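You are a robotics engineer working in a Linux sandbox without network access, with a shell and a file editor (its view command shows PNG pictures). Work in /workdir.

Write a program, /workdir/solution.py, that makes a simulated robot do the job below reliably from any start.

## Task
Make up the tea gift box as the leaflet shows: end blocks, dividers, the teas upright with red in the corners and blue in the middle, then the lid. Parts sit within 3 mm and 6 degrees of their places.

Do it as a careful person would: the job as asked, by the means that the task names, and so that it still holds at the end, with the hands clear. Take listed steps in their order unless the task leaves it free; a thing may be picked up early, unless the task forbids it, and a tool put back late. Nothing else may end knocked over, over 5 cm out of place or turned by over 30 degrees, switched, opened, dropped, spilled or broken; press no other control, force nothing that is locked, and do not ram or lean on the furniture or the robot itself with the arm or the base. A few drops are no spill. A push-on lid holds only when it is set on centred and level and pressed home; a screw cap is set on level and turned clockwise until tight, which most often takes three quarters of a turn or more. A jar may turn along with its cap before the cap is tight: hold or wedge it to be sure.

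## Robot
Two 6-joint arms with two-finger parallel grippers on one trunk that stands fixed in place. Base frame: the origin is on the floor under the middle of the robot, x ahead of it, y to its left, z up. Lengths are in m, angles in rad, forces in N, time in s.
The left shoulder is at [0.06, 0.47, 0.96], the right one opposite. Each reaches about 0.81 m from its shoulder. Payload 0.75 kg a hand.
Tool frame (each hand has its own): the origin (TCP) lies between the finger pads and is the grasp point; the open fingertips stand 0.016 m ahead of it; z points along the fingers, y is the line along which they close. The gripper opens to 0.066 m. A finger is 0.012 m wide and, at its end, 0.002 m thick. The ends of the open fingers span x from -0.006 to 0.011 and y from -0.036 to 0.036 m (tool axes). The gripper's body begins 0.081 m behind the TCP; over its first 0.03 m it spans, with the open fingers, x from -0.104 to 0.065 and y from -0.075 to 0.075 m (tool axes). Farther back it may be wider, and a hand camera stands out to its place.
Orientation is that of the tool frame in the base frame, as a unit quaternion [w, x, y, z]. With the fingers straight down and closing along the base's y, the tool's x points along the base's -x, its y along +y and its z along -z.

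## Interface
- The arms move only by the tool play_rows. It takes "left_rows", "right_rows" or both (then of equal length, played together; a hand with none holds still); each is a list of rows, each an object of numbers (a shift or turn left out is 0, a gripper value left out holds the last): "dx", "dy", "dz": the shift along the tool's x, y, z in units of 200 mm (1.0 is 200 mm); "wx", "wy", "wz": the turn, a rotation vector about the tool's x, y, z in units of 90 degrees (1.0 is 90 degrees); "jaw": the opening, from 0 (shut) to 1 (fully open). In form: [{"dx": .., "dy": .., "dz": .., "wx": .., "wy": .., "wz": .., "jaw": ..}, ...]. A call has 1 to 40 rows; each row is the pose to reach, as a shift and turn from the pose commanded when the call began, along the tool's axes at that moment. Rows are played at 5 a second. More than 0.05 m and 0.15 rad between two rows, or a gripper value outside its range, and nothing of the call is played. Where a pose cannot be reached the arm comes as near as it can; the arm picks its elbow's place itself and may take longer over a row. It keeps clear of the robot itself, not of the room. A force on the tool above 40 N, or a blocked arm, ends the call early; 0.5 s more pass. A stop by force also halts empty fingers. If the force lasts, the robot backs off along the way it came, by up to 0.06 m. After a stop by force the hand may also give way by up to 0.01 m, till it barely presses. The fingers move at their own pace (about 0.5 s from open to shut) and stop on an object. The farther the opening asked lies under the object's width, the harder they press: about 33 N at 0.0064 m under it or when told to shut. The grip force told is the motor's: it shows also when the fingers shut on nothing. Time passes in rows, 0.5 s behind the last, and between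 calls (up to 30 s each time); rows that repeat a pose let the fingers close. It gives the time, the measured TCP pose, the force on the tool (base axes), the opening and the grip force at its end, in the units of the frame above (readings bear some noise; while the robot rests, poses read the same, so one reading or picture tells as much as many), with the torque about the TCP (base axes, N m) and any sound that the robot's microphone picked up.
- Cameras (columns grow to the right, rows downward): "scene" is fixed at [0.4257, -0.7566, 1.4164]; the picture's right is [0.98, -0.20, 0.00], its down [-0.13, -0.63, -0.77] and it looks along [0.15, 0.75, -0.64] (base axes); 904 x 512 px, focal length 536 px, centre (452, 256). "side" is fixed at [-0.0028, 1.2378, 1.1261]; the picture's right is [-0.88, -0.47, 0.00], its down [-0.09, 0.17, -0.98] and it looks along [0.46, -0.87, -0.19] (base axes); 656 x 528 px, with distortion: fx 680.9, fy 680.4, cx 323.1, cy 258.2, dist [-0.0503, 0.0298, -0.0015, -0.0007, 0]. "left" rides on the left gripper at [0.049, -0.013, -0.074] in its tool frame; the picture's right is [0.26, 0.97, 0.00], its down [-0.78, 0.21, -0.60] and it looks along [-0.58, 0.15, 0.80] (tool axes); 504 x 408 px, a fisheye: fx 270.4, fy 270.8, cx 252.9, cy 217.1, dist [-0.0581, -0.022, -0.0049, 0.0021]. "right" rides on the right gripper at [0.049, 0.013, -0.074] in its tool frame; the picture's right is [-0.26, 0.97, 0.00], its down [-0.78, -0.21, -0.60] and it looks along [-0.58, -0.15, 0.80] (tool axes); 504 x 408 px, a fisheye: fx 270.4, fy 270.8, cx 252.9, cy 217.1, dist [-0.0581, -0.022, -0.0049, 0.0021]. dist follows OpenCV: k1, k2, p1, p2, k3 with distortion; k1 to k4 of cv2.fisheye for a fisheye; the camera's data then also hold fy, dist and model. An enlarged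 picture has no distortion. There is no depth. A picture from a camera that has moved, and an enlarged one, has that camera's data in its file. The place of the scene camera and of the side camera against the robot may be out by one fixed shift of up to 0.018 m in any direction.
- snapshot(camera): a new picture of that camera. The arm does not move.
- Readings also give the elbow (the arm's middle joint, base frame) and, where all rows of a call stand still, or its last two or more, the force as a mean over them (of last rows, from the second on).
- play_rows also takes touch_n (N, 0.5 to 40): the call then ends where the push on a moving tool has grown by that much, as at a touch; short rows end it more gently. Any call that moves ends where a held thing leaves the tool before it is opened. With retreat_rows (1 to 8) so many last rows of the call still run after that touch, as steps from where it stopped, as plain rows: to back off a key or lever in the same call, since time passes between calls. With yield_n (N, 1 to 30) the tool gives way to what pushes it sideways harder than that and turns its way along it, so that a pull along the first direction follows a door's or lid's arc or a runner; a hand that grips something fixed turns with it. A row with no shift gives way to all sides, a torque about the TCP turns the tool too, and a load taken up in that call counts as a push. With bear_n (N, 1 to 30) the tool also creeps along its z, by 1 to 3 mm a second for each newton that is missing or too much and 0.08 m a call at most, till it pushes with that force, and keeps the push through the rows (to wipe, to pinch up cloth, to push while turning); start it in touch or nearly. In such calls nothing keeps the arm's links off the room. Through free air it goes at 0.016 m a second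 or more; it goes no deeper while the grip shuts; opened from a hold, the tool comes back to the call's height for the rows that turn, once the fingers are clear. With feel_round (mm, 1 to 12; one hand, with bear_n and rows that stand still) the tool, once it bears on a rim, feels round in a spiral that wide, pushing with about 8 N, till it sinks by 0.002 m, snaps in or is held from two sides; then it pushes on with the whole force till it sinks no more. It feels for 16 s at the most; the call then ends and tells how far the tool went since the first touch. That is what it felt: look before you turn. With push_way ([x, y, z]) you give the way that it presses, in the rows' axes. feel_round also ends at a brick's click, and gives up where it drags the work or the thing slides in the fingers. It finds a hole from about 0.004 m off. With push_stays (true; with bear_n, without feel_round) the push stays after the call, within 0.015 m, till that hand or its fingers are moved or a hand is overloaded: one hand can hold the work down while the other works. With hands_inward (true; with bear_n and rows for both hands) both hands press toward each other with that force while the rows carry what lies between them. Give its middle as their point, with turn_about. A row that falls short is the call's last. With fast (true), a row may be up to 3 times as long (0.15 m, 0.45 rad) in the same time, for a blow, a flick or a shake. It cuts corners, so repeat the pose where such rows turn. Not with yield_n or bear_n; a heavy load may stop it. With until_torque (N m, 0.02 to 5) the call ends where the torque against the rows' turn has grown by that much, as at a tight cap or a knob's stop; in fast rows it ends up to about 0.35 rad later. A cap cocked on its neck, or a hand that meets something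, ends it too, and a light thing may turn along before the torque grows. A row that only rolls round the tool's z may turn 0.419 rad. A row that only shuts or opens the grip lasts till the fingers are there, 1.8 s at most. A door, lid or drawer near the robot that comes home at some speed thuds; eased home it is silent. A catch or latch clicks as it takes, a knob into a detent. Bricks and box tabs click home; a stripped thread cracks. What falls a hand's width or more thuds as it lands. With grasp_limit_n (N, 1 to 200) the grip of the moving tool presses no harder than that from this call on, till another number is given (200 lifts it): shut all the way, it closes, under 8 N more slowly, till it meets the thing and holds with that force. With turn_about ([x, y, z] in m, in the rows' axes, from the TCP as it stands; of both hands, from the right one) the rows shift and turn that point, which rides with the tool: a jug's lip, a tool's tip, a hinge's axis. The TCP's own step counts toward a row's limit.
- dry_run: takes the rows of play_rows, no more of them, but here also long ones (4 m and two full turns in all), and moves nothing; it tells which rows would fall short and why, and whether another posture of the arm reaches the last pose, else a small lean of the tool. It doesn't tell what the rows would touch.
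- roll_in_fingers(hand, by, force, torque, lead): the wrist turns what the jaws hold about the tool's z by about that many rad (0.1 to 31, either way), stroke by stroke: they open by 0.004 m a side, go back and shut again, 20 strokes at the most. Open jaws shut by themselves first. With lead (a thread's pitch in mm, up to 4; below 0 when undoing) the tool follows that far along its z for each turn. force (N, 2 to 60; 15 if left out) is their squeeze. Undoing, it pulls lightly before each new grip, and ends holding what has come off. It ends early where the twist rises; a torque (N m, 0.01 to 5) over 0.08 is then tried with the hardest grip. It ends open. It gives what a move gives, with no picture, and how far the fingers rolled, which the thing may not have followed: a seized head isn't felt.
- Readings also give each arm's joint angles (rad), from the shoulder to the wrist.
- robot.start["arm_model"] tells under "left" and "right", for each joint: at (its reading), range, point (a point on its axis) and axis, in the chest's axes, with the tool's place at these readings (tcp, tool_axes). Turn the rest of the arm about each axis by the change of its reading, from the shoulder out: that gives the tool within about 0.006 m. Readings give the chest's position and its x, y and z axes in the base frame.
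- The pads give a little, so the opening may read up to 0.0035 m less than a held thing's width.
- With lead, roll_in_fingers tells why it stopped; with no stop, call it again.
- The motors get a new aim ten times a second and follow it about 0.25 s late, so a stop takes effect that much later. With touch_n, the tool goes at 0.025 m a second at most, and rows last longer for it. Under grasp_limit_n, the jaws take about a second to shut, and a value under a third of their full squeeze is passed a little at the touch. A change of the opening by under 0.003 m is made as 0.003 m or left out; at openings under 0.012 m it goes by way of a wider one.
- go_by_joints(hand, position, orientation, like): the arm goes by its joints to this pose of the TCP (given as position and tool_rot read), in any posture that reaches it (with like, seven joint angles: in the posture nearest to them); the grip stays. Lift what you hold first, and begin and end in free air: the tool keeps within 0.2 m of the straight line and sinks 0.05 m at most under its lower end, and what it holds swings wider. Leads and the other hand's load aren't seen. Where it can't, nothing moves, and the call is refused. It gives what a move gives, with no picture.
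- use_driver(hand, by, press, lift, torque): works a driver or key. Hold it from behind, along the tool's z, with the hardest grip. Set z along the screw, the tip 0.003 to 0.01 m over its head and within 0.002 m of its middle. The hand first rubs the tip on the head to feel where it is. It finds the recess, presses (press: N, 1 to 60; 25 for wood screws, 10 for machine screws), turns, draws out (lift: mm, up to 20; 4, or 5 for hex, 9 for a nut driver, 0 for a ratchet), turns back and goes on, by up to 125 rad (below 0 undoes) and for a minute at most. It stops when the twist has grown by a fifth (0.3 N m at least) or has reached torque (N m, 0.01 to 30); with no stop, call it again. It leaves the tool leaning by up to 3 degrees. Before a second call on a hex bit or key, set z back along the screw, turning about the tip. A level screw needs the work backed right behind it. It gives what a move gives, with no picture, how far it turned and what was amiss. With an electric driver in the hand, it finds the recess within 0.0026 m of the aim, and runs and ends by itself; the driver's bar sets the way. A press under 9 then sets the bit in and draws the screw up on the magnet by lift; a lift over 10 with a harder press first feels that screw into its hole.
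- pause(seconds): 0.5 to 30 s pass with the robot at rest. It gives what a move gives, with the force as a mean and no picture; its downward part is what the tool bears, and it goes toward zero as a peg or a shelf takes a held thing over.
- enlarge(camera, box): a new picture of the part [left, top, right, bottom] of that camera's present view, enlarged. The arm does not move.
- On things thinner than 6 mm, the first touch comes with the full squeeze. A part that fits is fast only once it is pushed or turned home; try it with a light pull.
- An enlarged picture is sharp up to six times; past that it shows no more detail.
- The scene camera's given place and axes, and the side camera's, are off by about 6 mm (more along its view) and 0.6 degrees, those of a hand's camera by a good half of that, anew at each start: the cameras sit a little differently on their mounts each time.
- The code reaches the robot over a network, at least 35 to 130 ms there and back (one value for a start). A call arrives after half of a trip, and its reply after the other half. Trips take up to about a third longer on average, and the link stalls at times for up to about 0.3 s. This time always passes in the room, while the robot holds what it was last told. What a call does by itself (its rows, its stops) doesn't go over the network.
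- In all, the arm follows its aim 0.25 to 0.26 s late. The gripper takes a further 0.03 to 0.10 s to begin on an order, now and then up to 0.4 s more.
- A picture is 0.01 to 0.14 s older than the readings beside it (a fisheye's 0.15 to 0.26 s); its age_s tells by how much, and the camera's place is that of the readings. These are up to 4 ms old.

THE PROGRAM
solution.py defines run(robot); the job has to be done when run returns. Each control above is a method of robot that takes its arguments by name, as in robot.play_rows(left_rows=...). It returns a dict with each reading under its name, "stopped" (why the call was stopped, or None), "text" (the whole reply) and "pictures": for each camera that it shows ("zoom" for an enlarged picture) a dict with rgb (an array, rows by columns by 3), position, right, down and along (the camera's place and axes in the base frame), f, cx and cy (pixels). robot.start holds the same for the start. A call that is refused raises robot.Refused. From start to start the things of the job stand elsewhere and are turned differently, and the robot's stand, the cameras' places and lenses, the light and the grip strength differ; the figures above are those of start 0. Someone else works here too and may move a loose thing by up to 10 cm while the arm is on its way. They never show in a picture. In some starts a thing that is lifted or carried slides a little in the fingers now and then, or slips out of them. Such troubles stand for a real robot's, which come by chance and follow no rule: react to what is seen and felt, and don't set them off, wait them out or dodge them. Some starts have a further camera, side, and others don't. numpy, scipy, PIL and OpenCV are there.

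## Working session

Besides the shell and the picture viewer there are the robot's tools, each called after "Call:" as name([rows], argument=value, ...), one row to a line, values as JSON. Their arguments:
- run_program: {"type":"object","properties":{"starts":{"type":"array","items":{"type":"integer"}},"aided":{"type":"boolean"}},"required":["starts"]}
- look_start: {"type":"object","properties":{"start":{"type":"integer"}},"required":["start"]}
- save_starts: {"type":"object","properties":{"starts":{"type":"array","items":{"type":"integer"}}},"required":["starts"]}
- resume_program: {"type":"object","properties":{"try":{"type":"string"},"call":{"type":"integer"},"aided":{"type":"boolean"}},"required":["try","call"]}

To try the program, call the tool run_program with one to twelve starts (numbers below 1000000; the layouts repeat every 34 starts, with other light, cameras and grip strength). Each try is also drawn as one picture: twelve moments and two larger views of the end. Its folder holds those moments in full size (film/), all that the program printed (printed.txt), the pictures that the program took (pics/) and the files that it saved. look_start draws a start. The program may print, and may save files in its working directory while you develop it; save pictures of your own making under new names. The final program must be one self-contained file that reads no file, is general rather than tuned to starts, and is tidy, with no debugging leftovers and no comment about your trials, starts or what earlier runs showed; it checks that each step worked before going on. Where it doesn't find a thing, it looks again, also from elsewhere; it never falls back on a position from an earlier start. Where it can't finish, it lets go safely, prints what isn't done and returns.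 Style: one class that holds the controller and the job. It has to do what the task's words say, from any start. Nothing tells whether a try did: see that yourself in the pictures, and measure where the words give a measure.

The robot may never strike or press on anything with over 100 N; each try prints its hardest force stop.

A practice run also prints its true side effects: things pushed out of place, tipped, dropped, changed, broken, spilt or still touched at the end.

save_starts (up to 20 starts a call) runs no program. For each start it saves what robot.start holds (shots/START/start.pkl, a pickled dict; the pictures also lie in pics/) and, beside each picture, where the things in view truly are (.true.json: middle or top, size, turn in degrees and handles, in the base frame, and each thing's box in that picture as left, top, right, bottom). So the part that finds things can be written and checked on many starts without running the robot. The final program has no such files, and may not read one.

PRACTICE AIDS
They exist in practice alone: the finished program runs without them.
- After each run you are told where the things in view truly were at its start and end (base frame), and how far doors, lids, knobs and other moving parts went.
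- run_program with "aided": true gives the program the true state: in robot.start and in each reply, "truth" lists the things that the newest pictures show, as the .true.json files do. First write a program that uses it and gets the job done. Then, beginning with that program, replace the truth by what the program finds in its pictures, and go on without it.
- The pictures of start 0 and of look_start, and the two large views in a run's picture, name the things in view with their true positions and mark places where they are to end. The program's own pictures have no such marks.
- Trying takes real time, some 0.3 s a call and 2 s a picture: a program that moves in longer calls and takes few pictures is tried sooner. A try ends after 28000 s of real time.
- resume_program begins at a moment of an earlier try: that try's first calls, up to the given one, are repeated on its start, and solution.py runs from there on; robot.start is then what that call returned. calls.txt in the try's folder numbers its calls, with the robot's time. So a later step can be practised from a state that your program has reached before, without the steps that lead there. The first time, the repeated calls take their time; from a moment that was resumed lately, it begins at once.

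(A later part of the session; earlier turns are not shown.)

```bash
cd /workdir; cat src/70_job* src/80_run* src/55_plan*
```

```text
    # ------------------------------------------------------------ the job

    def open_places(self):
        """The places of the present phase that are still to be filled."""
        empty = [index for index, thing in enumerate(self.filled) if thing is None]
        phase = next(phase for phase in PHASES if PLACES[empty[0]][0] in phase)
        return [index for index in empty if PLACES[index][0] in phase]

    def move_box(self, places):
        """Drags the box to where the arms reach these places well, clearing its way first."""
        for effort in (0.5, 1.5, 3):
            site = self.choose_site(places, effort * EXTRA_MOVE)
            if site is None:
                return
            sweep = self.sweeps([site])
            for thing, blocked in zip(*self.in_the_way(sweep)):
                if blocked[0]:
                    self.carry_out(self.staging(thing, sweep=sweep[0]))
            self.drag(site)

    def nearest_arm(self, thing):
        return min(self.free_arms(), key=lambda arm: -arm.side * self.where(thing)[1, 3])

    def seek_in_box(self, thing):
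        """Looks whether a part that is not found on the bench has dropped into a place of its kind."""
        places = [index for index in self.open_places() if PLACES[index][0] == thing.kind]
        if self.box.lost or self.bench is None or not places:
            raise Setback(f'a {thing.kind} is not found')
        was, arm = self.in_box(thing), self.nearest_arm(self.box)
        index = min(places, key=lambda index: gap(was, PLACES[index][1])[0])
        self.count_in(thing, index, was)
        self.make_room(arm)
        self.confirm(arm, index)

    def take_stock(self):
        """Finds whatever is not known, and learns which way round the blocks and the rack stand."""
        for thing in self.things:
            if thing.lost and self.bench is not None:
                self.survey(self.nearest_arm(thing), [self.where(thing)[:2, 3]])
        for turn in range(3):
            for arm in self.arms:
                if arm.gains is None or any(thing.lost for thing in self.things):
                    aside = self.rng.uniform(-0.06, 0.06, 2) * (turn + self.setbacks > 0)
                    self.survey(arm, SURVEYS[arm.name] + aside)
        for thing in self.things:
            if thing.lost:
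                self.seek_in_box(thing)
            if thing.parent is None and not thing.sides_known:
                self.inspect(thing)
        if self.bench is None:
            corners = np.vstack([apply(thing.pose, corners_of(thing.form)) for thing in self.on_bench()])
            self.bench = np.array([corners.min(0), corners.max(0)])[:, :2]
            self.split_rack()
            for radius in (0.35, 0.25):
                self.follow(self.eye, self.overview(self.box.pose[:3, 3], radius), [self.box], 8, self.things)

    def step(self):
        """Fills one more place, or brings a part nearer to it."""
        self.take_stock()
        places = self.open_places()
        for index, block in enumerate(self.filled[:2]):
            if block and places[0] in (2, 3):
                if apply(inv(PLACES[index][1]) @ block.pose, [(0, -0.068, 0), (0, 0.068, 0)])[:, 0].max() > 1.5 * MM:
                    self.snug(index)
        if self.move:
            return self.deliver()
        for thing in self.on_bench():
            if thing.form.upright:
                move = self.staging(thing)
                return self.carry_out(move if move.cost < UNREACHABLE else self.clearing(thing))
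        if not any(thing.kind in TEAS for thing in self.filled if thing):
            if all(self.filled[:6]):
                middles = np.array([thing.pose[:2, 3] for thing in self.filled[2:6]])
                self.drift = np.clip([middles[2:, 0].mean(), middles[:2, 1].mean()], -MM, MM)
            self.move_box(places)
        self.carry_out(self.next_move(places))

    def recover(self):
        """After a setback, a part that has left the fingers counts as lost."""
        if self.move:
            arm, thing = self.move.arm, self.move.thing
            self.settle()
            self.settle()
            if not self.grips(arm, self.move.width):
                self.lay_on_bench(thing, self.where(thing), 30)
                thing.lost, self.move = True, None
                self.set_jaws(arm, JAW_SPAN)

    def do_job(self):
        for arm in self.arms:
            self.anchor(arm)
        done = 0
        for _ in range(120):
            if all(self.filled) or self.setbacks > 8:
                break
            try:
                self.step()
            except self.troubles as trouble:
                print('Setback:', trouble)
                self.setbacks += 1
                self.recover()
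            if sum(map(bool, self.filled)) > done:
                done, self.setbacks = sum(map(bool, self.filled)), 0
        self.wind_up()

    def wind_up(self):
        """Sets down what is still held, takes the hands away and tells how the job stands."""
        for _ in range(3):
            try:
                if self.move:
                    arm, thing = self.move.arm, self.move.thing
                    self.set_down(arm, thing, self.handy_spot(arm, thing, inv(thing.pose)))
                for arm in self.arms:
                    self.park(arm)
                break
            except self.troubles:
                self.recover()
        missing = [kind for (kind, _), thing in zip(PLACES, self.filled) if thing is None]
        print('Not done, still to be put in: ' + ', '.join(missing) if missing else 'The gift box is made up.')


def run(robot):
    TeaBoxJob(robot).do_job()

    # ------------------------------------------------------------ planning
    # Costs come in arrays that end in the axes arm, symmetry of the part, grasp.

    def clearance(self, points, without):
        """The least distance from the known things of each set of points."""
        least = points[..., 2].min(-1)
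        for thing in self.things:
            if not thing.lost and thing not in without:
                least = np.minimum(least, distance_to(thing.form, self.where(thing), points).min(-1))
        return least

    def crowding(self, tools, opening, without):
        room = self.clearance(carry_points(tools, hand_points(opening)), without)
        return UNREACHABLE * (room < 2.5 * MM) + (np.maximum(10 * MM - room, 0) / (5 * MM)) ** 2

    def drop_height(self, tools, thing):
        """How far over its place a part has to be let go so that the fingers touch nothing else."""
        heights = np.arange(0, 21, 4) * MM
        points = carry_points(tools, hand_points(GRIPS[thing.kind].width + 6 * MM))
        room = np.array([self.clearance(points + (0, 0, height), [thing]) for height in heights])
        return np.where(room > 1.5 * MM, heights.reshape((-1,) + (1,) * (room.ndim - 1)), 1.0).min(0)

    @staticmethod
    def tools_at(form, poses, grasps):
        return (poses[..., None, :, :] @ symmetries(form))[..., None, :, :] @ grasps

    def plain_tools(self, kind, poses):
        return self.tools_at(SHAPES[kind], poses, GRIPS[kind].tools[GRIPS[kind].plain])

    def hold_costs(self, tools, weight=0.6, lift=CLEAR):
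        return np.stack([np.maximum(self.strain(arm, tools, weight), self.strain(arm, lifted(tools, lift), weight))
                         for arm in self.arms], -3)

    def pick_costs(self, thing, plain=True, without=()):
        """After setbacks these are shaken up, so that the same grasp is not tried again and again."""
        grip = grip_of(thing)
        chosen = grip.plain | (not plain)
        tools = self.tools_at(thing.form, self.where(thing), grip.tools[chosen])
        costs = self.hold_costs(tools) + self.crowding(tools, grip.opening, [thing, *without]) + grip.cost[chosen]
        return costs + self.rng.uniform(0, 1.5 * min(max(self.setbacks - 1, 0), 4), costs.shape)

    def put_costs(self, kind, poses):
        """What it costs to put parts in at these poses; a block goes in at a slant."""
        costs = self.hold_costs(self.plain_tools(kind, poses), GRIPS[kind].weight)
        if kind == 'block':
            square, *slanted = (self.hold_costs(self.plain_tools(kind, poses @ T))
                                for T in (BLOCK_ENTRY, *BLOCK_SLANTS))
            costs = np.max([costs, square, np.minimum(*slanted)], 0)
        return costs

    def place_costs(self, thing, index):
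        seat = self.where(self.box) @ PLACES[index][1]
        drop = self.drop_height(self.plain_tools(thing.kind, seat), thing) / MM / (10 if thing.kind in TEAS else 0.5)
        return self.put_costs(thing.kind, seat) + np.minimum(drop ** 2, UNREACHABLE)

    def spare(self, kind):
        return [thing for thing in self.of_kind(kind) if not (thing.lost or thing.form.upright or thing in self.filled)]

    def free_poses(self, form, count, margin):
        """Random poses at which a shape stands on the part of the bench that is known to be there."""
        poses = np.array([flat(*self.rng.uniform(*self.bench), self.rng.uniform(-math.pi, math.pi))
                          for _ in range(count)])
        corners = carry_points(poses, corners_of(form))[..., :2]
        return poses[((corners > self.bench[0] + margin) & (corners < self.bench[1] - margin)).all((1, 2))]

    def sweeps(self, sites):
        """The poses through which the box is dragged to each site."""
        start = self.box.pose
        return np.array([[between(start, site, t) for t in np.linspace(0, 1, 21)] for site in sites])

    def in_the_way(self, sweeps):
        """The other things on the bench, and for each whether it is in the way of each sweep."""
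        things = [thing for thing in self.on_bench() if thing is not self.box]
        room = np.array([flat_distance(self.box.form, sweeps, apply(thing.pose, footprint(thing.form)))
                         for thing in things])
        return things, (room < np.minimum(room[..., :1] - 2 * MM, 13 * MM)).any(-1)

    def drag_costs(self, sweeps):
        """The cost of each sweep for each arm and pinch of the box's wall."""
        poses = np.concatenate([sweeps[:, ::2], lifted(sweeps[:, [0, -1]], 55 * MM)], 1)
        costs = self.hold_costs(poses[:, :, None] @ WALL_PINCHES, 0.4, 0.0).max(-2)
        return costs + self.crowding(self.box.pose @ WALL_PINCHES, WALL_OPENING, [self.box]) + WALL_COSTS

    def brush_costs(self, sweep):
        """Rules out the pinches in which the hand would brush, along a sweep, what stays on the bench."""
        gone = [thing for thing in self.things if thing is self.box or thing.parent is self.box]
        gone += [thing for thing, blocked in zip(*self.in_the_way(sweep[None])) if blocked[0]]
        room = self.clearance(carry_points(sweep[:, None] @ WALL_PINCHES, hand_points(WALL_OPENING)), gone)
        return UNREACHABLE * (room < np.minimum(room[0] - 2 * MM, 10 * MM)).any(0)

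    def free_spots(self, thing, sweep=()):
        """Poses on the bench at which a part is clear of the others and of the box's way."""
        spots = self.free_poses(thing.form, 700, 0.0)
        obstacles = [(other.form, other.pose) for other in self.on_bench() if other is not thing]
        for form, T in obstacles + [(self.box.form, T) for T in sweep]:
            for own in filter(None, (thing.form, thing.form.upright)):
                spots = spots[flat_distance(own, spots, apply(T, footprint(form))) > 24 * MM]
        return spots

    def stages(self, thing, sweep=()):
        """Free spots for a part, and what it costs to bring it there and to pick it up again."""
        spots, grip, picks = self.free_spots(thing, sweep), grip_of(thing), self.pick_costs(thing, False)
        puts = self.hold_costs(self.tools_at(thing.form, spots, grip.ends @ grip.held))
        way = np.linalg.norm(spots[:, :2, 3] - thing.pose[:2, 3], axis=1)[:, None, None]
        return Bag(spots=spots, picks=picks, puts=puts, there=picks.min(-2) + puts.min(-2) + way + EXTRA_MOVE,
                   again=puts.min(-2)[..., grip.plain] + grip.cost[grip.plain])

    def fetch_costs(self, thing):
        """What it costs to get a part into each plain grasp of each arm, by way of a spot if need be."""
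        costs = self.pick_costs(thing).min(-2)
        if thing.parent is None:
            stages = self.stages(thing)
            via = stages.there.min((1, 2), keepdims=True) + stages.again
            costs = np.minimum(costs, via.min(0, initial=UNREACHABLE))
        return np.minimum(costs, costs.min() + 20) if thing.parent is None else costs

    def site_costs(self, sites, places):
        """What it costs to fill these places with the box at each of some sites, and to get it away again."""
        total = self.hold_costs(sites[:, None, None] @ SIDE_PINCHES).min((1, 2, 3))
        for kind in dict.fromkeys(PLACES[index][0] for index in places):
            picks = np.array([self.fetch_costs(thing) for thing in self.spare(kind)])
            poses = sites[:, None] @ np.array([PLACES[index][1] for index in places if PLACES[index][0] == kind])
            puts = self.put_costs(kind, poses).min(-2)
            pairs = (puts[:, :, None] + picks).min((-2, -1))
            if kind in TEAS:
                total = total + (pairs.min(1).sum(1) + pairs.min(2).sum(1)) / 2
            else:
                both = [np.minimum(np.diagonal(order, 0, 1, 2), 3 * EXTRA_MOVE + order.min((1, 2))[:, None]).sum(1)
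                        for order in (pairs, pairs[:, ::-1])]
                total = total + np.minimum(*both)
        return total

    def choose_site(self, places, effort):
        """Where the box is best dragged for these places; None if that is not worth the effort."""
        sites = self.free_poses(self.box.form, 2500, 0.0)
        sweeps = self.sweeps(sites[np.abs(sites[:, 1, 3]) < 0.35])
        things, blocked = self.in_the_way(sweeps)
        costs = [self.stages(thing).there.min(initial=UNREACHABLE) if thing.kind in GRIPS else UNREACHABLE
                 for thing in things] @ blocked
        sweeps, costs = sweeps[costs < UNREACHABLE], costs[costs < UNREACHABLE]
        costs += [effort + sum(np.multiply(gap(sweep[0], sweep[-1]), (4, 0.4))) for sweep in sweeps]
        costs = costs[:, None] + self.drag_costs(sweeps).min(1)
        sweeps, costs = sweeps[costs.min(1) < UNREACHABLE], costs[costs.min(1) < UNREACHABLE]
        here, *there = self.site_costs(np.concatenate([[self.box.pose], sweeps[:, -1]]), places)
        site, least = None, here
        for k in np.argsort(costs.min(1) + there):
            if costs[k].min() + there[k] < least:
                cost = (costs[k] + self.brush_costs(sweeps[k])).min()
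                if cost < UNREACHABLE and cost + there[k] < least:
                    site, least = sweeps[k, -1], cost + there[k]
        return site

    def staging(self, thing, onward=0.0, sweep=()):
        """The best way to set a part down elsewhere, given what each arm and grasp cost from there on."""
        stages, grip, turns = self.stages(thing, sweep), grip_of(thing), symmetries(thing.form)
        later = np.minimum(stages.again + onward, stages.again + 20 + np.min(onward)).min((1, 2), keepdims=True)
        total = stages.there + later
        for best in np.argsort(total, axis=None)[:80]:
            spot, side, grasp = np.unravel_index(best, total.shape)
            target = stages.spots[spot] @ turns[stages.puts[spot, side, :, grasp].argmin()] @ grip.ends[grasp]
            if self.crowding((target @ grip.held[grasp])[None], grip.opening, [thing])[0] < 1:
                return Bag(cost=total[spot, side, grasp], thing=thing, arm=self.arms[side], place=None, target=target,
                           turn=turns[stages.picks[side, :, grasp].argmin()], grasp=grip.tools[grasp],
                           held=grip.held[grasp])
        return Bag(cost=math.inf, thing=thing)

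    def transfer(self, thing, index):
        """The best way to bring a part straight to a place in the box."""
        picks, puts = self.pick_costs(thing), self.place_costs(thing, index)
        total, grip, turns = picks.min(1) + puts.min(1), GRIPS[thing.kind], symmetries(thing.form)
        side, grasp = np.unravel_index(total.argmin(), total.shape)
        return Bag(cost=total.min(), thing=thing, arm=self.arms[side], place=index, onward=puts.min(1),
                   turn=turns[picks[side, :, grasp].argmin()], grasp=grip.tools[grip.plain][grasp],
                   held=grip.held[grip.plain][grasp], target=PLACES[index][1] @ turns[puts[side, :, grasp].argmin()])

    def next_move(self, places):
        """The best next move toward filling one of the first kind of these places.

        A part that lies amiss in the box has to be the next one, as it takes up the room.
        """
        kind = PLACES[places[0]][0]
        things = [thing for thing in self.spare(kind) if thing.parent is self.box] or self.spare(kind)
        moves = [self.transfer(thing, index) for thing in things for index in places if PLACES[index][0] == kind]
        best = min(moves, key=lambda move: move.cost)
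        if best.cost > 2 * EXTRA_MOVE and best.thing.parent is None:
            onward = np.min([move.onward for move in moves], 0)
            best = min(best, self.staging(best.thing, onward), key=lambda move: move.cost)
        return best if best.cost < UNREACHABLE else self.clearing(best.thing)

    def clearing(self, thing):
        """The move that takes away the part which is most in the way of picking this one."""
        others = [other for other in self.on_bench() if other.kind in GRIPS and other is not thing]
        if not self.pick_costs(thing, False, others).min() < UNREACHABLE <= self.pick_costs(thing, False).min():
            raise Setback(f'no way is found to move the {thing.kind}')
        other = min(others, key=lambda other: self.pick_costs(thing, False, [other]).min()
                    + 20 * gap(other.pose, self.where(thing))[0])
        return self.staging(other, sweep=[self.where(thing)])
```

```bash
cd /workdir; cat src/45_look* src/50_move*
```

```text
    # ------------------------------------------------------------ looking

    def settle(self):
        """A picture is a little older than its readings, so the arms have to be at rest for it."""
        self.take_reply(self.robot.pause(seconds=0.5))

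    def photograph(self, arm):
        tall = self.move and self.move.thing.kind in DIVIDERS
        return self.robot.enlarge(camera=arm.name, box=TALL_PICTURE if tall else PICTURE)['pictures']['zoom']

    def enter(self, arm, picture):
        """Makes the filter's arm stand as it did for this picture."""
        self.set_joints(arm, camera_pose(picture) @ inv(arm.given_mount))
        return view_of(picture, arm.gains)

    def overview(self, point, radius):
        """The scene camera's view of a ball round a point.

        Its pose is let drift, so that it tells little more than how things stand to each other.
        """
        eye, whole = self.eye, self.robot.start['pictures']['scene']
        x, y, z = apply(inv(self.camera(eye)), point)
        size, half = np.array(whole['rgb'].shape[1::-1]), radius / z * whole['f']
        middle = np.clip(np.array([x, y]) / z * whole['f'] + (whole['cx'], whole['cy']), half, size - half)
        box = np.clip([middle - half, middle + half], 0, size).round().astype(int)
        picture = self.robot.enlarge(camera='scene', box=box.ravel().tolist())['pictures']['zoom']
        if eye.gains is None:
            eye.gains = white_balance([picture])
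        self.cov[eye.hand.at, eye.hand.at] += self.variances((1, 1, 2, 0.05, 0.05, 0.15))
        return view_of(picture, eye.gains)

    def camera(self, arm):
        return self.where(arm.hand) @ arm.mount

    def calibrate_camera(self, arm, pictures):
        """Measures the camera's colour cast, and its place on the hand from the open fingers."""
        gains = white_balance(pictures)
        view = view_of(dict(pictures[0], rgb=np.median([picture['rgb'] for picture in pictures], 0)), gains)
        fingers = (fingers_shape(arm.opening, DARK), inv(arm.given_mount) @ PINCH)
        carry = adjoint(inv(fingers[1]))
        spread = carry @ self.variances((5, 5, 5, 0.25, 0.25, 0.25)) @ carry.T
        fit = max((match(view, fingers, [], spread, self.rng) for _ in range(4)), key=lambda fit: fit.support)
        if fit.support < 0.8 - 0.1 * self.setbacks:
            raise Setback(f'the {arm.name} camera does not make out its fingers')
        arm.gains, arm.mount = gains, PINCH @ inv(fit.pose)

    def robot_parts(self, arm):
        """The shapes and poses of the parts of the robot that this arm's camera, or the scene camera, may see."""
        if arm is not self.eye:
            return [(fingers_shape(arm.opening), self.where(arm.hand) @ PINCH)]
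        parts = []
        for arm in self.arms:
            waist, shoulder, elbow = (arm.q + arm.offsets)[:3]
            upper = self.where(arm.base) @ pose(rot_z(waist) @ rot_y(shoulder + BEND))
            parts += self.robot_parts(arm) + [(GRIPPER, self.where(arm.hand)), (LINK, upper),
                                              (LINK, upper @ pose(rot_y(elbow - BEND), (0, 0, UPPER_ARM)))]
        return parts

    def scene(self, arm, without=()):
        """The items that this arm's camera has before it."""
        back = inv(self.camera(arm))
        things = [(thing.form, self.where(thing)) for thing in self.things if not thing.lost and thing not in without]
        return [(form, back @ T) for form, T in self.robot_parts(arm) + things]

    def freedom(self, thing, share):
        """The covariance of the twist by which a thing may have shifted unnoticed; share is how disturbed it is.

        A held part pivots in the fingers long before it shifts in any other way.
        """
        if thing.parent is None:
            return share ** 2 * self.variances((3, 3, 0, 0, 0, 3))
        if thing.parent in self.things:
            tips = LEANING * 6 * DEG * (thing.kind == 'block' and not all(self.filled[:4]))
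            return share ** 2 * (self.variances((1.0, 1.0, 0.3, 0.3, 0.3, 0.8)) + np.outer(tips, tips))
        carry, rare = adjoint(inv(thing.pose) @ PINCH), min(share, 1.0)
        sigmas = (2, 0.3 * rare, 2.5 * rare, 1.2 * rare, 5, 2 if len(thing.form.drums) else 0.5 * rare)
        return share ** 2 * carry @ self.variances(sigmas) @ carry.T

    def loosen(self, thing, share):
        self.cov[thing.at, thing.at] += self.freedom(thing, share)

    def fit_thing(self, arm, view, thing, guess=None, form=None, slack=0.3):
        """Fits a thing near where it is expected, or near a guess of its pose and form."""
        T, rates = self.relative(thing, arm.hand)
        spread = rates @ self.cov @ rates.T + self.freedom(thing, slack) + self.variances([0.05] * 6)
        if guess is not None:
            T, rows = inv(self.where(arm.hand)) @ guess, [0, 1, 5]
            spread += self.variances((30, 30, 0, 0, 0, 30))
            seen = spread[np.ix_(rows, rows)] + self.variances((5, 5, 0, 0, 0, 6))[np.ix_(rows, rows)]
            spread -= spread[:, rows] @ np.linalg.solve(seen, spread[rows])
        others = self.scene(arm, [thing] + [other for other in self.things if other.parent is thing])
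        others += [(other.form, inv(arm.mount) @ T @ other.pose) for other in self.things
                   if other.parent is thing and not other.lost]
        return match(view, (form or thing.form, inv(arm.mount) @ T), others, spread, self.rng)

    @staticmethod
    def convincing(thing, fit, least):
        """Enough of the edges and of the colour have to be borne out; with nearly all edges, less colour will do.

        Of a tea in the box little more than its top shows, whose sheen takes the colour away.
        """
        printed, tea = thing.kind in ('rack', 'leaflet') + DIVIDERS, thing.kind in TEAS
        colour = 0.15 * tea if fit.support > 0.9 and fit.share > (1.5 if tea and thing.parent else 3.5) else 0.42
        return fit.support > least - 0.12 * printed and fit.cover >= colour

    def check(self, arm, view, thing):
        """Follows a thing in a picture: True if it is there, False if not, None if that can't be told."""
        if thing.kind in DIVIDERS and self.filled[MIDDLE]:
            return None
        best = None
        for slack in (0.3, 1.2) + (2.5,) * (thing not in self.filled):
            fit = self.fit_thing(arm, view, thing, slack=slack)
            if fit is None or fit.share < (0.55 if slack < 1 and thing in self.filled else 1.0):
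                break
            if best is None or fit.support > best.support + 0.06:
                best, needed = fit, slack
            if self.convincing(thing, best, 0.82):
                break
        if best is None:
            return None
        if not self.convincing(thing, best, 0.7 if needed < 1 else 0.76):
            return False if best.share > 3 and best.support < (0.75 if best.cover < 0.35 else 0.55) else None
        for count in range(6):
            if self.surprise(arm, thing, best) < 25:
                self.loosen(thing, 0.02)
                self.fuse(arm, thing, best)
                thing.lost = False
                return True
            self.loosen(thing, needed * 1.5 ** count)
            if count > 2 and best.support > 0.9:
                self.cov[arm.hand.at, arm.hand.at] += self.variances((2, 2, 2, 0.6, 0.6, 0.6))
        return None

    def follow(self, arm, view, focus=(), extra=3, sure=()):
        """Checks the things of the focus and the nearest others in view; gives those that were seen.

        One that is missing from the bench is sought nearby, unless it is sure to be there.
        """
        back, seen = inv(self.camera(arm)), []
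        middles = [(apply(back @ self.where(thing), thing.form.middle), thing) for thing in self.things
                   if not thing.lost and thing not in focus and thing.kind != 'leaflet']
        near = [(np.linalg.norm(at) / math.sqrt(thing.form.radius), thing) for at, thing in middles
                if at[2] > 0.03 and inside(view, project(view, at), -view.f * thing.form.radius / at[2] / 2)]
        for thing in list(focus) + [thing for _, thing in sorted(near, key=lambda pair: pair[0])]:
            if len(seen) >= len(focus) + extra:
                break
            found = self.check(arm, view, thing)
            if found:
                seen.append(thing)
            elif found is False and thing.parent is None and thing not in sure:
                if self.detect(arm, view, thing, within=0.16):
                    seen.append(thing)
                elif thing is not self.box and np.linalg.norm(apply(back, thing.pose[:3, 3])) < 0.32:
                    thing.lost = True
        return seen

    def look(self, arm, *focus, extra=2):
        """Looks with a hand's camera, and at the box with the scene camera too; gives what was seen."""
        seen = []
        self.settle()
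        if self.box in focus:
            view = self.overview(apply(self.box.pose, (0, 0, 45 * MM)), 0.12)
            order = sorted(focus, key=lambda thing: (thing is not self.box, thing.parent is not self.box))
            seen = [thing for thing in order if self.check(self.eye, view, thing)]
        return seen + self.follow(arm, self.enter(arm, self.photograph(arm)), focus, extra, seen)

    def detections(self, arm, view, thing, within=math.inf):
        """Fits of a thing wherever its outline shows on the bench and nothing else is known to be."""
        def taken(T):
            return any(flat_distance(other.form, other.pose, T[None, :3, 3]) < 2 * MM
                       for other in self.on_bench() if other is not thing)

        fits, was, camera, hiding = [], self.where(thing), self.camera(arm), self.scene(arm, self.things)
        forms = [SHAPES[thing.kind], LYING[thing.kind]] if self.may_lie(thing) else [thing.form]
        forms += [ON_END] * (thing.form is ON_END)
        count = 3 + COUNTS[thing.kind]
        for form, guess in [(form, hit) for form in forms for hit in outline_hits(view, camera, form, hiding, count)]:
            guess = turned_like(guess, was, max(form.repeats, 2))
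            if np.linalg.norm(guess[:2, 3] - was[:2, 3]) > within or taken(guess):
                continue
            if thing.kind == 'leaflet' and abs(yaw_of(guess)) > 25 * DEG:
                continue
            fit = self.fit_thing(arm, view, thing, guess, form)
            if fit is not None and fit.share > (3 if thing.kind == 'leaflet' else 4) and not taken(camera @ fit.pose):
                if fit.cover > 0.55 or thing.kind == 'block' and fit.support > 0.93 and fit.share > 8:
                    fits.append(fit)
        return [fit for fit in fits if self.convincing(thing, fit, 0.88 - 0.03 * (thing.kind in ('rack', 'leaflet')))]

    def may_lie(self, thing):
        """Once the work has begun, a tea or a block may have fallen over."""
        return thing.kind in LYING and self.bench is not None

    @staticmethod
    def merit(fit):
        return fit.support * min(fit.share, 8) ** 0.2

    def adopt(self, arm, thing, fit):
        """Takes a thing to be where a fit has it."""
        T = self.camera(arm) @ fit.pose
        if thing.lost or fit.form is not thing.form or self.surprise(arm, thing, fit) > 25:
            self.put(thing, None, flat(T[0, 3], T[1, 3], yaw_of(T)), (60, 60, 0, 0, 0, 20))
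            thing.sides_known = not (thing.kind == 'block' or thing.form is FULL_RACK or self.may_lie(thing))
        thing.form, thing.lost = fit.form, False
        self.fuse(arm, thing, fit)

    def detect(self, arm, view, thing, within=math.inf):
        fits = self.detections(arm, view, thing, within)
        if fits:
            self.adopt(arm, thing, max(fits, key=self.merit))
        return bool(fits)

    def aim_at(self, arm, point, distance, roll=0.0, least_tilt=0):
        """The most upright tool pose in reach that has a point well in the camera's view."""
        apart = np.array(point[:2]) - self.where(arm.base)[:2, 3]
        yaw = math.atan2(apart[1], apart[0])
        tools = np.array([shift(*point[:2], 0.03) @ pointing(yaw, tilt * DEG) @ flat(0, 0, roll, -distance)
                          for tilt in range(least_tilt, 61, 4)])
        return tools[np.argmin(self.strain(arm, tools) + np.arange(len(tools)) * 0.3)]

    def scan(self, arm, shots):
        """Looks for lost things in pictures.

        The box comes first, as it shows the arm's errors best, and the leaflet before the teas that it depicts.
        """
        for picture in shots:
            if self.detect(arm, self.enter(arm, picture), self.box):
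                break
        for picture in shots:
            view = self.enter(arm, picture)
            self.follow(arm, view, extra=20)
            for kind in ('box', 'lid', 'block') + (() if self.leaflet.lost else TEAS):
                for thing in self.of_kind(kind):
                    if thing.lost and not self.detect(arm, view, thing):
                        break
        for thing in self.of_kind('rack', 'leaflet'):
            found = [(fit, picture) for picture in shots if thing.lost
                     for fit in self.detections(arm, self.enter(arm, picture), thing)]
            if found:
                fit, picture = max(found, key=lambda pair: self.merit(pair[0]))
                self.enter(arm, picture)
                self.adopt(arm, thing, fit)
        self.take_reply(self.reply)

    def survey(self, arm, aims):
        """Takes pictures of these points of the bench and looks for lost things in them."""
        shots = []
        self.make_room(arm)
        for x, y in aims:
            self.travel(arm, self.aim_at(arm, (x, y), 0.33 + 0.4 * max(x - 0.65, 0)))
            self.settle()
            shots.append(self.photograph(arm))
        self.park(arm)
        if arm.gains is None:
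            self.calibrate_camera(arm, shots)
        for _ in range(3):
            lost = sum(thing.lost for thing in self.things)
            self.scan(arm, shots)
            if sum(thing.lost for thing in self.things) in (0, lost):
                break

    def inspect(self, thing):
        """Looks closely at a block, the rack or a tea that may have fallen, to learn which way round it is."""
        for roll in (0.0, 0.7, -0.7):
            ways = [(arm, self.aim_at(arm, thing.pose[:2, 3], distance, roll)) for arm in self.free_arms()
                    for distance in (0.11 + thing.form.radius * 0.4, 0.2)]
            arm, tool = min(ways, key=lambda way: self.strain(*way) + 20 * gap(way[1], thing.pose)[0])
            self.hover(arm, tool, JAW_SPAN, apply(tool, hand_points(JAW_SPAN))[:, 2].min() - CLEAR)
            self.settle()
            view = self.enter(arm, self.photograph(arm))
            if self.may_lie(thing):
                self.detect(arm, view, thing, within=0.05)
            if thing not in self.follow(arm, view, [thing]):
                continue
            evidence = self.side_evidence(arm, view, thing)
            if abs(evidence) > 1:
                self.turn_frame(thing, flat(0, 0, math.pi * (evidence < 0)))
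                thing.sides_known = True
                return
        thing.lost = True
        raise Setback(f'it is not seen which way round the {thing.kind} stands')

    def side_evidence(self, arm, view, thing):
        """Over 1 if a block's grooves, the rack's long dividers or a tea's top are where they are taken to be."""
        if (thing.kind in TEAS) != bool(thing.form.upright):
            return math.inf
        (spots, step), marks = MARKS[thing.kind], []
        for turn in (0, math.pi):
            T = inv(self.camera(arm)) @ thing.pose @ flat(0, 0, turn)
            notch, *rim = (lookup(view.levels, project(view, apply(T, (spots + np.multiply(k, step)) * MM)))
                           for k in (0, -1, 1))
            marks.append(np.abs(notch - np.mean(rim, 0)).mean() + 0.1)
        return math.log(marks[0] / marks[1], 1.7)

    def split_rack(self):
        """From here on the dividers are things of their own."""
        self.rack.form = SHAPES['rack']
        for kind, at in RACK_PLACES:
            self.add_thing(kind, self.rack, shift(*at), (2, 0.4, 0.5, 1.5, 0.3, 0.4))

    # ------------------------------------------------------------ moving the arms

    def joints_for(self, arm, tools):
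        """The joint readings at which the hand truly has these poses."""
        return arm_joints(inv(self.where(arm.base)) @ tools @ inv(arm.wrist.pose @ arm.hand.pose)) - arm.offsets

    def strain(self, arm, tools, weight=1.0):
        """What it costs the arm to hold the hand at these poses.

        It is least exact when stretched, and a part of the joints' slack is used only as a last resort.
        """
        q = self.joints_for(arm, tools)
        awkward = (np.maximum(1.4 - q[..., 2], 0) / 0.5) ** 2 + (q[..., 3] / 0.9) ** 2 + (q[..., 5] / 2.7) ** 4
        slack = (np.maximum(JOINT_LOW - q, q - JOINT_HIGH) / JOINT_SLACK).max(-1)
        return weight * awkward + np.where(slack > 0.6, UNREACHABLE, (slack > 0) * (15 + 12 * slack))

    def take_reply(self, reply):
        self.reply = reply
        for arm in self.arms:
            self.set_joints(arm, self.read_pose(arm))
            arm.opening = reply[arm.name + '_opening']

    def send(self, arm, aims, opening, **options):
        """Plays rows that lead through these commanded poses; False if the call was stopped."""
        poses = [arm.command]
        for aim in aims:
            last, (distance, angle) = poses[-1], gap(poses[-1], aim)
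            count = int(max(distance / 0.046, angle / 0.14)) + 1
            poses += [between(last, aim, (k + 1) / count) for k in range(count)]
        jaw = {} if opening is None else {'jaw': min(max(opening / JAW_SPAN, 0.0), 1.0)}
        for first in range(1, len(poses), 40):
            steps = [untwist(inv(arm.command) @ T) / np.repeat([0.2, math.pi / 2], 3) for T in poses[first:first + 40]]
            rows = [dict(zip(('dx', 'dy', 'dz', 'wx', 'wy', 'wz'), step.tolist()), **jaw) for step in steps]
            self.take_reply(self.robot.play_rows(**{arm.name + '_rows': rows}, **options))
            arm.command = poses[first + len(rows) - 1]
            if self.reply['stopped']:
                return False
        return True

    def send_joints(self, arm, aim):
        """Commands joint angles outright, which lands more exactly than rows; False if it was stopped."""
        goal = arm_pose(aim)[0]
        T = arm.shoulder @ goal
        x, y, z, w = Rotation.from_matrix(T[:3, :3]).as_quat().tolist()
        try:
            reply = self.robot.go_by_joints(hand=arm.name, position=T[:3, 3].tolist(), orientation=[w, x, y, z])
        except self.robot.Refused:
            return self.send(arm, [goal], None)
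        arm.command = goal
        self.take_reply(reply)
        return not reply['stopped']

    def anchor(self, arm):
        """Where the commanded pose is not known, as after a stop, the arm is told to stay where it is."""
        arm.command = arm_pose(arm.q)[0]
        self.send_joints(arm, np.maximum(arm.q - (usual_lag(arm.q) + arm.lag).mean(0), JOINT_LOW - JOINT_SLACK))

    def play(self, arm, path, learn=0.35, opening=None):
        """Moves through joint readings. Each joint is aimed past by what it lags on its way up or down.

        The lags are learnt from moves through free air.
        """
        if ((path < JOINT_LOW - JOINT_SLACK) | (path > JOINT_HIGH + JOINT_SLACK)).any():
            raise Setback(f'a pose is beyond the {arm.name} arm')
        stuck, aims, arm.parked = arm.q, [], False
        for q in path:
            moves = np.abs(q - stuck) > 2.5e-3
            arm.rising, stuck = np.where(moves, q > stuck, arm.rising), np.where(moves, q, stuck)
            aims.append(q - np.where(arm.rising, *(usual_lag(q) + arm.lag)))
        if len(aims) == 1 and opening is None:
            arrived = self.send_joints(arm, aims[0])
        else:
            arrived = self.send(arm, [arm_pose(q)[0] for q in aims], opening)
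        if not arrived:
            why = self.reply['stopped']
            self.anchor(arm)
            raise Setback(why)
        miss = np.clip(arm.q - path[-1], -0.012, 0.012) * np.where([arm.rising, ~arm.rising], 1, 0.2)
        arm.lag = np.clip(arm.lag + learn * miss, -0.014, 0.014)

    def line(self, arm, goal, step=25 * MM):
        """The joint readings on the straight way to a tool pose."""
        start = self.where(arm.hand)
        distance, angle = gap(start, goal)
        count = int(max(distance / step, angle / 0.12)) + 1
        return self.joints_for(arm, np.array([between(start, goal, (k + 1) / count) for k in range(count)]))

    def glide(self, arm, goal, step=25 * MM, learn=0.35):
        self.play(arm, self.line(arm, goal, step), learn)

    def lift(self, arm, height):
        """Lifts the hand as straight as its joints allow."""
        path = self.line(arm, lifted(self.where(arm.hand), height))
        self.play(arm, np.clip(path, JOINT_LOW - JOINT_SLACK, JOINT_HIGH + JOINT_SLACK))

    def home_in(self, arm, goal, points, axes, tolerance, tries=5):
        """Comes down to a tool pose, again and again, until these points of the tool are within tolerance.

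        Joints that always come the same way lag the same, so each try makes up for the last one's miss.
        """
        end = self.joints_for(arm, goal)
        run = self.joints_for(arm, lifted(goal, 9 * MM)) - end
        run = np.copysign(np.maximum(np.abs(run), 8e-3), run)
        for count in range(tries):
            off = (apply(self.where(arm.hand), points) - apply(goal, points)) @ axes
            if (np.abs(off) < tolerance * (1 + 0.12 * count)).all():
                return
            if count or off[:, 2].min() < 6 * MM:
                self.play(arm, (end + run)[None])
            self.play(arm, end[None], learn=0.6)

    def outer_points(self, arm):
        """Points around the hand and its load, in the tool's frame."""
        loads = [apply(thing.pose, corners_of(thing.form)) for thing in self.things if thing.parent is arm.hand]
        return np.vstack([hand_points(arm.opening)] + loads)

    def clear_height(self):
        """The height from which on the hand and its load pass over the parts."""
        return CLEAR * (2 if any(thing.form is ON_END for thing in self.on_bench()) else 1)

    def headroom(self, arm, points, q):
        """By how much these points of the hand pass over the parts, the robot's stand and the leaflet."""
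        points = apply(self.where(arm.base) @ arm_pose(q + arm.offsets)[0] @ arm.wrist.pose, points)
        room = points[:, 2] - self.clear_height() - 45 * MM * (points[:, 0] < STAND_FRONT)
        if not self.leaflet.lost:
            room = np.minimum(room, distance_to(self.leaflet.form, self.leaflet.pose, points) - 28 * MM)
        return room.min()

    def rise(self, arm):
        """Lifts the hand straight up until all of it and of its load is over the parts."""
        under = self.clear_height() - apply(self.where(arm.hand), self.outer_points(arm))[:, 2].min()
        if under > 8 * MM:
            self.lift(arm, under)

    def travel(self, arm, goal, opening=None):
        """Goes to a raised tool pose by the joints, lifting the shoulder wherever the way is not clear."""
        self.rise(arm)
        end, points = self.joints_for(arm, goal), self.outer_points(arm)
        least = min(0, *(self.headroom(arm, points, q) for q in (arm.q, end)))
        path = np.linspace(arm.q, end, int(np.abs(end - arm.q).max() / 0.1) + 3)[1:]
        for q in path[:-1]:
            while q[1] > JOINT_LOW[1] and self.headroom(arm, points, q) < least:
                q[1] -= 0.01
        path = np.vstack([np.clip(path, JOINT_LOW - JOINT_SLACK, JOINT_HIGH + JOINT_SLACK), end])
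        self.play(arm, path, 0.2, opening)

    def park(self, arm):
        if not arm.parked:
            self.travel(arm, shift(0.3, 0.62 * arm.side, 0.27) @ pointing(0.5 * arm.side))
            arm.parked = True

    def make_room(self, arm):
        for other in self.arms:
            if other is not arm:
                self.park(other)

    def free_arms(self):
        return [arm for arm in self.arms if self.move is None or arm is not self.move.arm]
```

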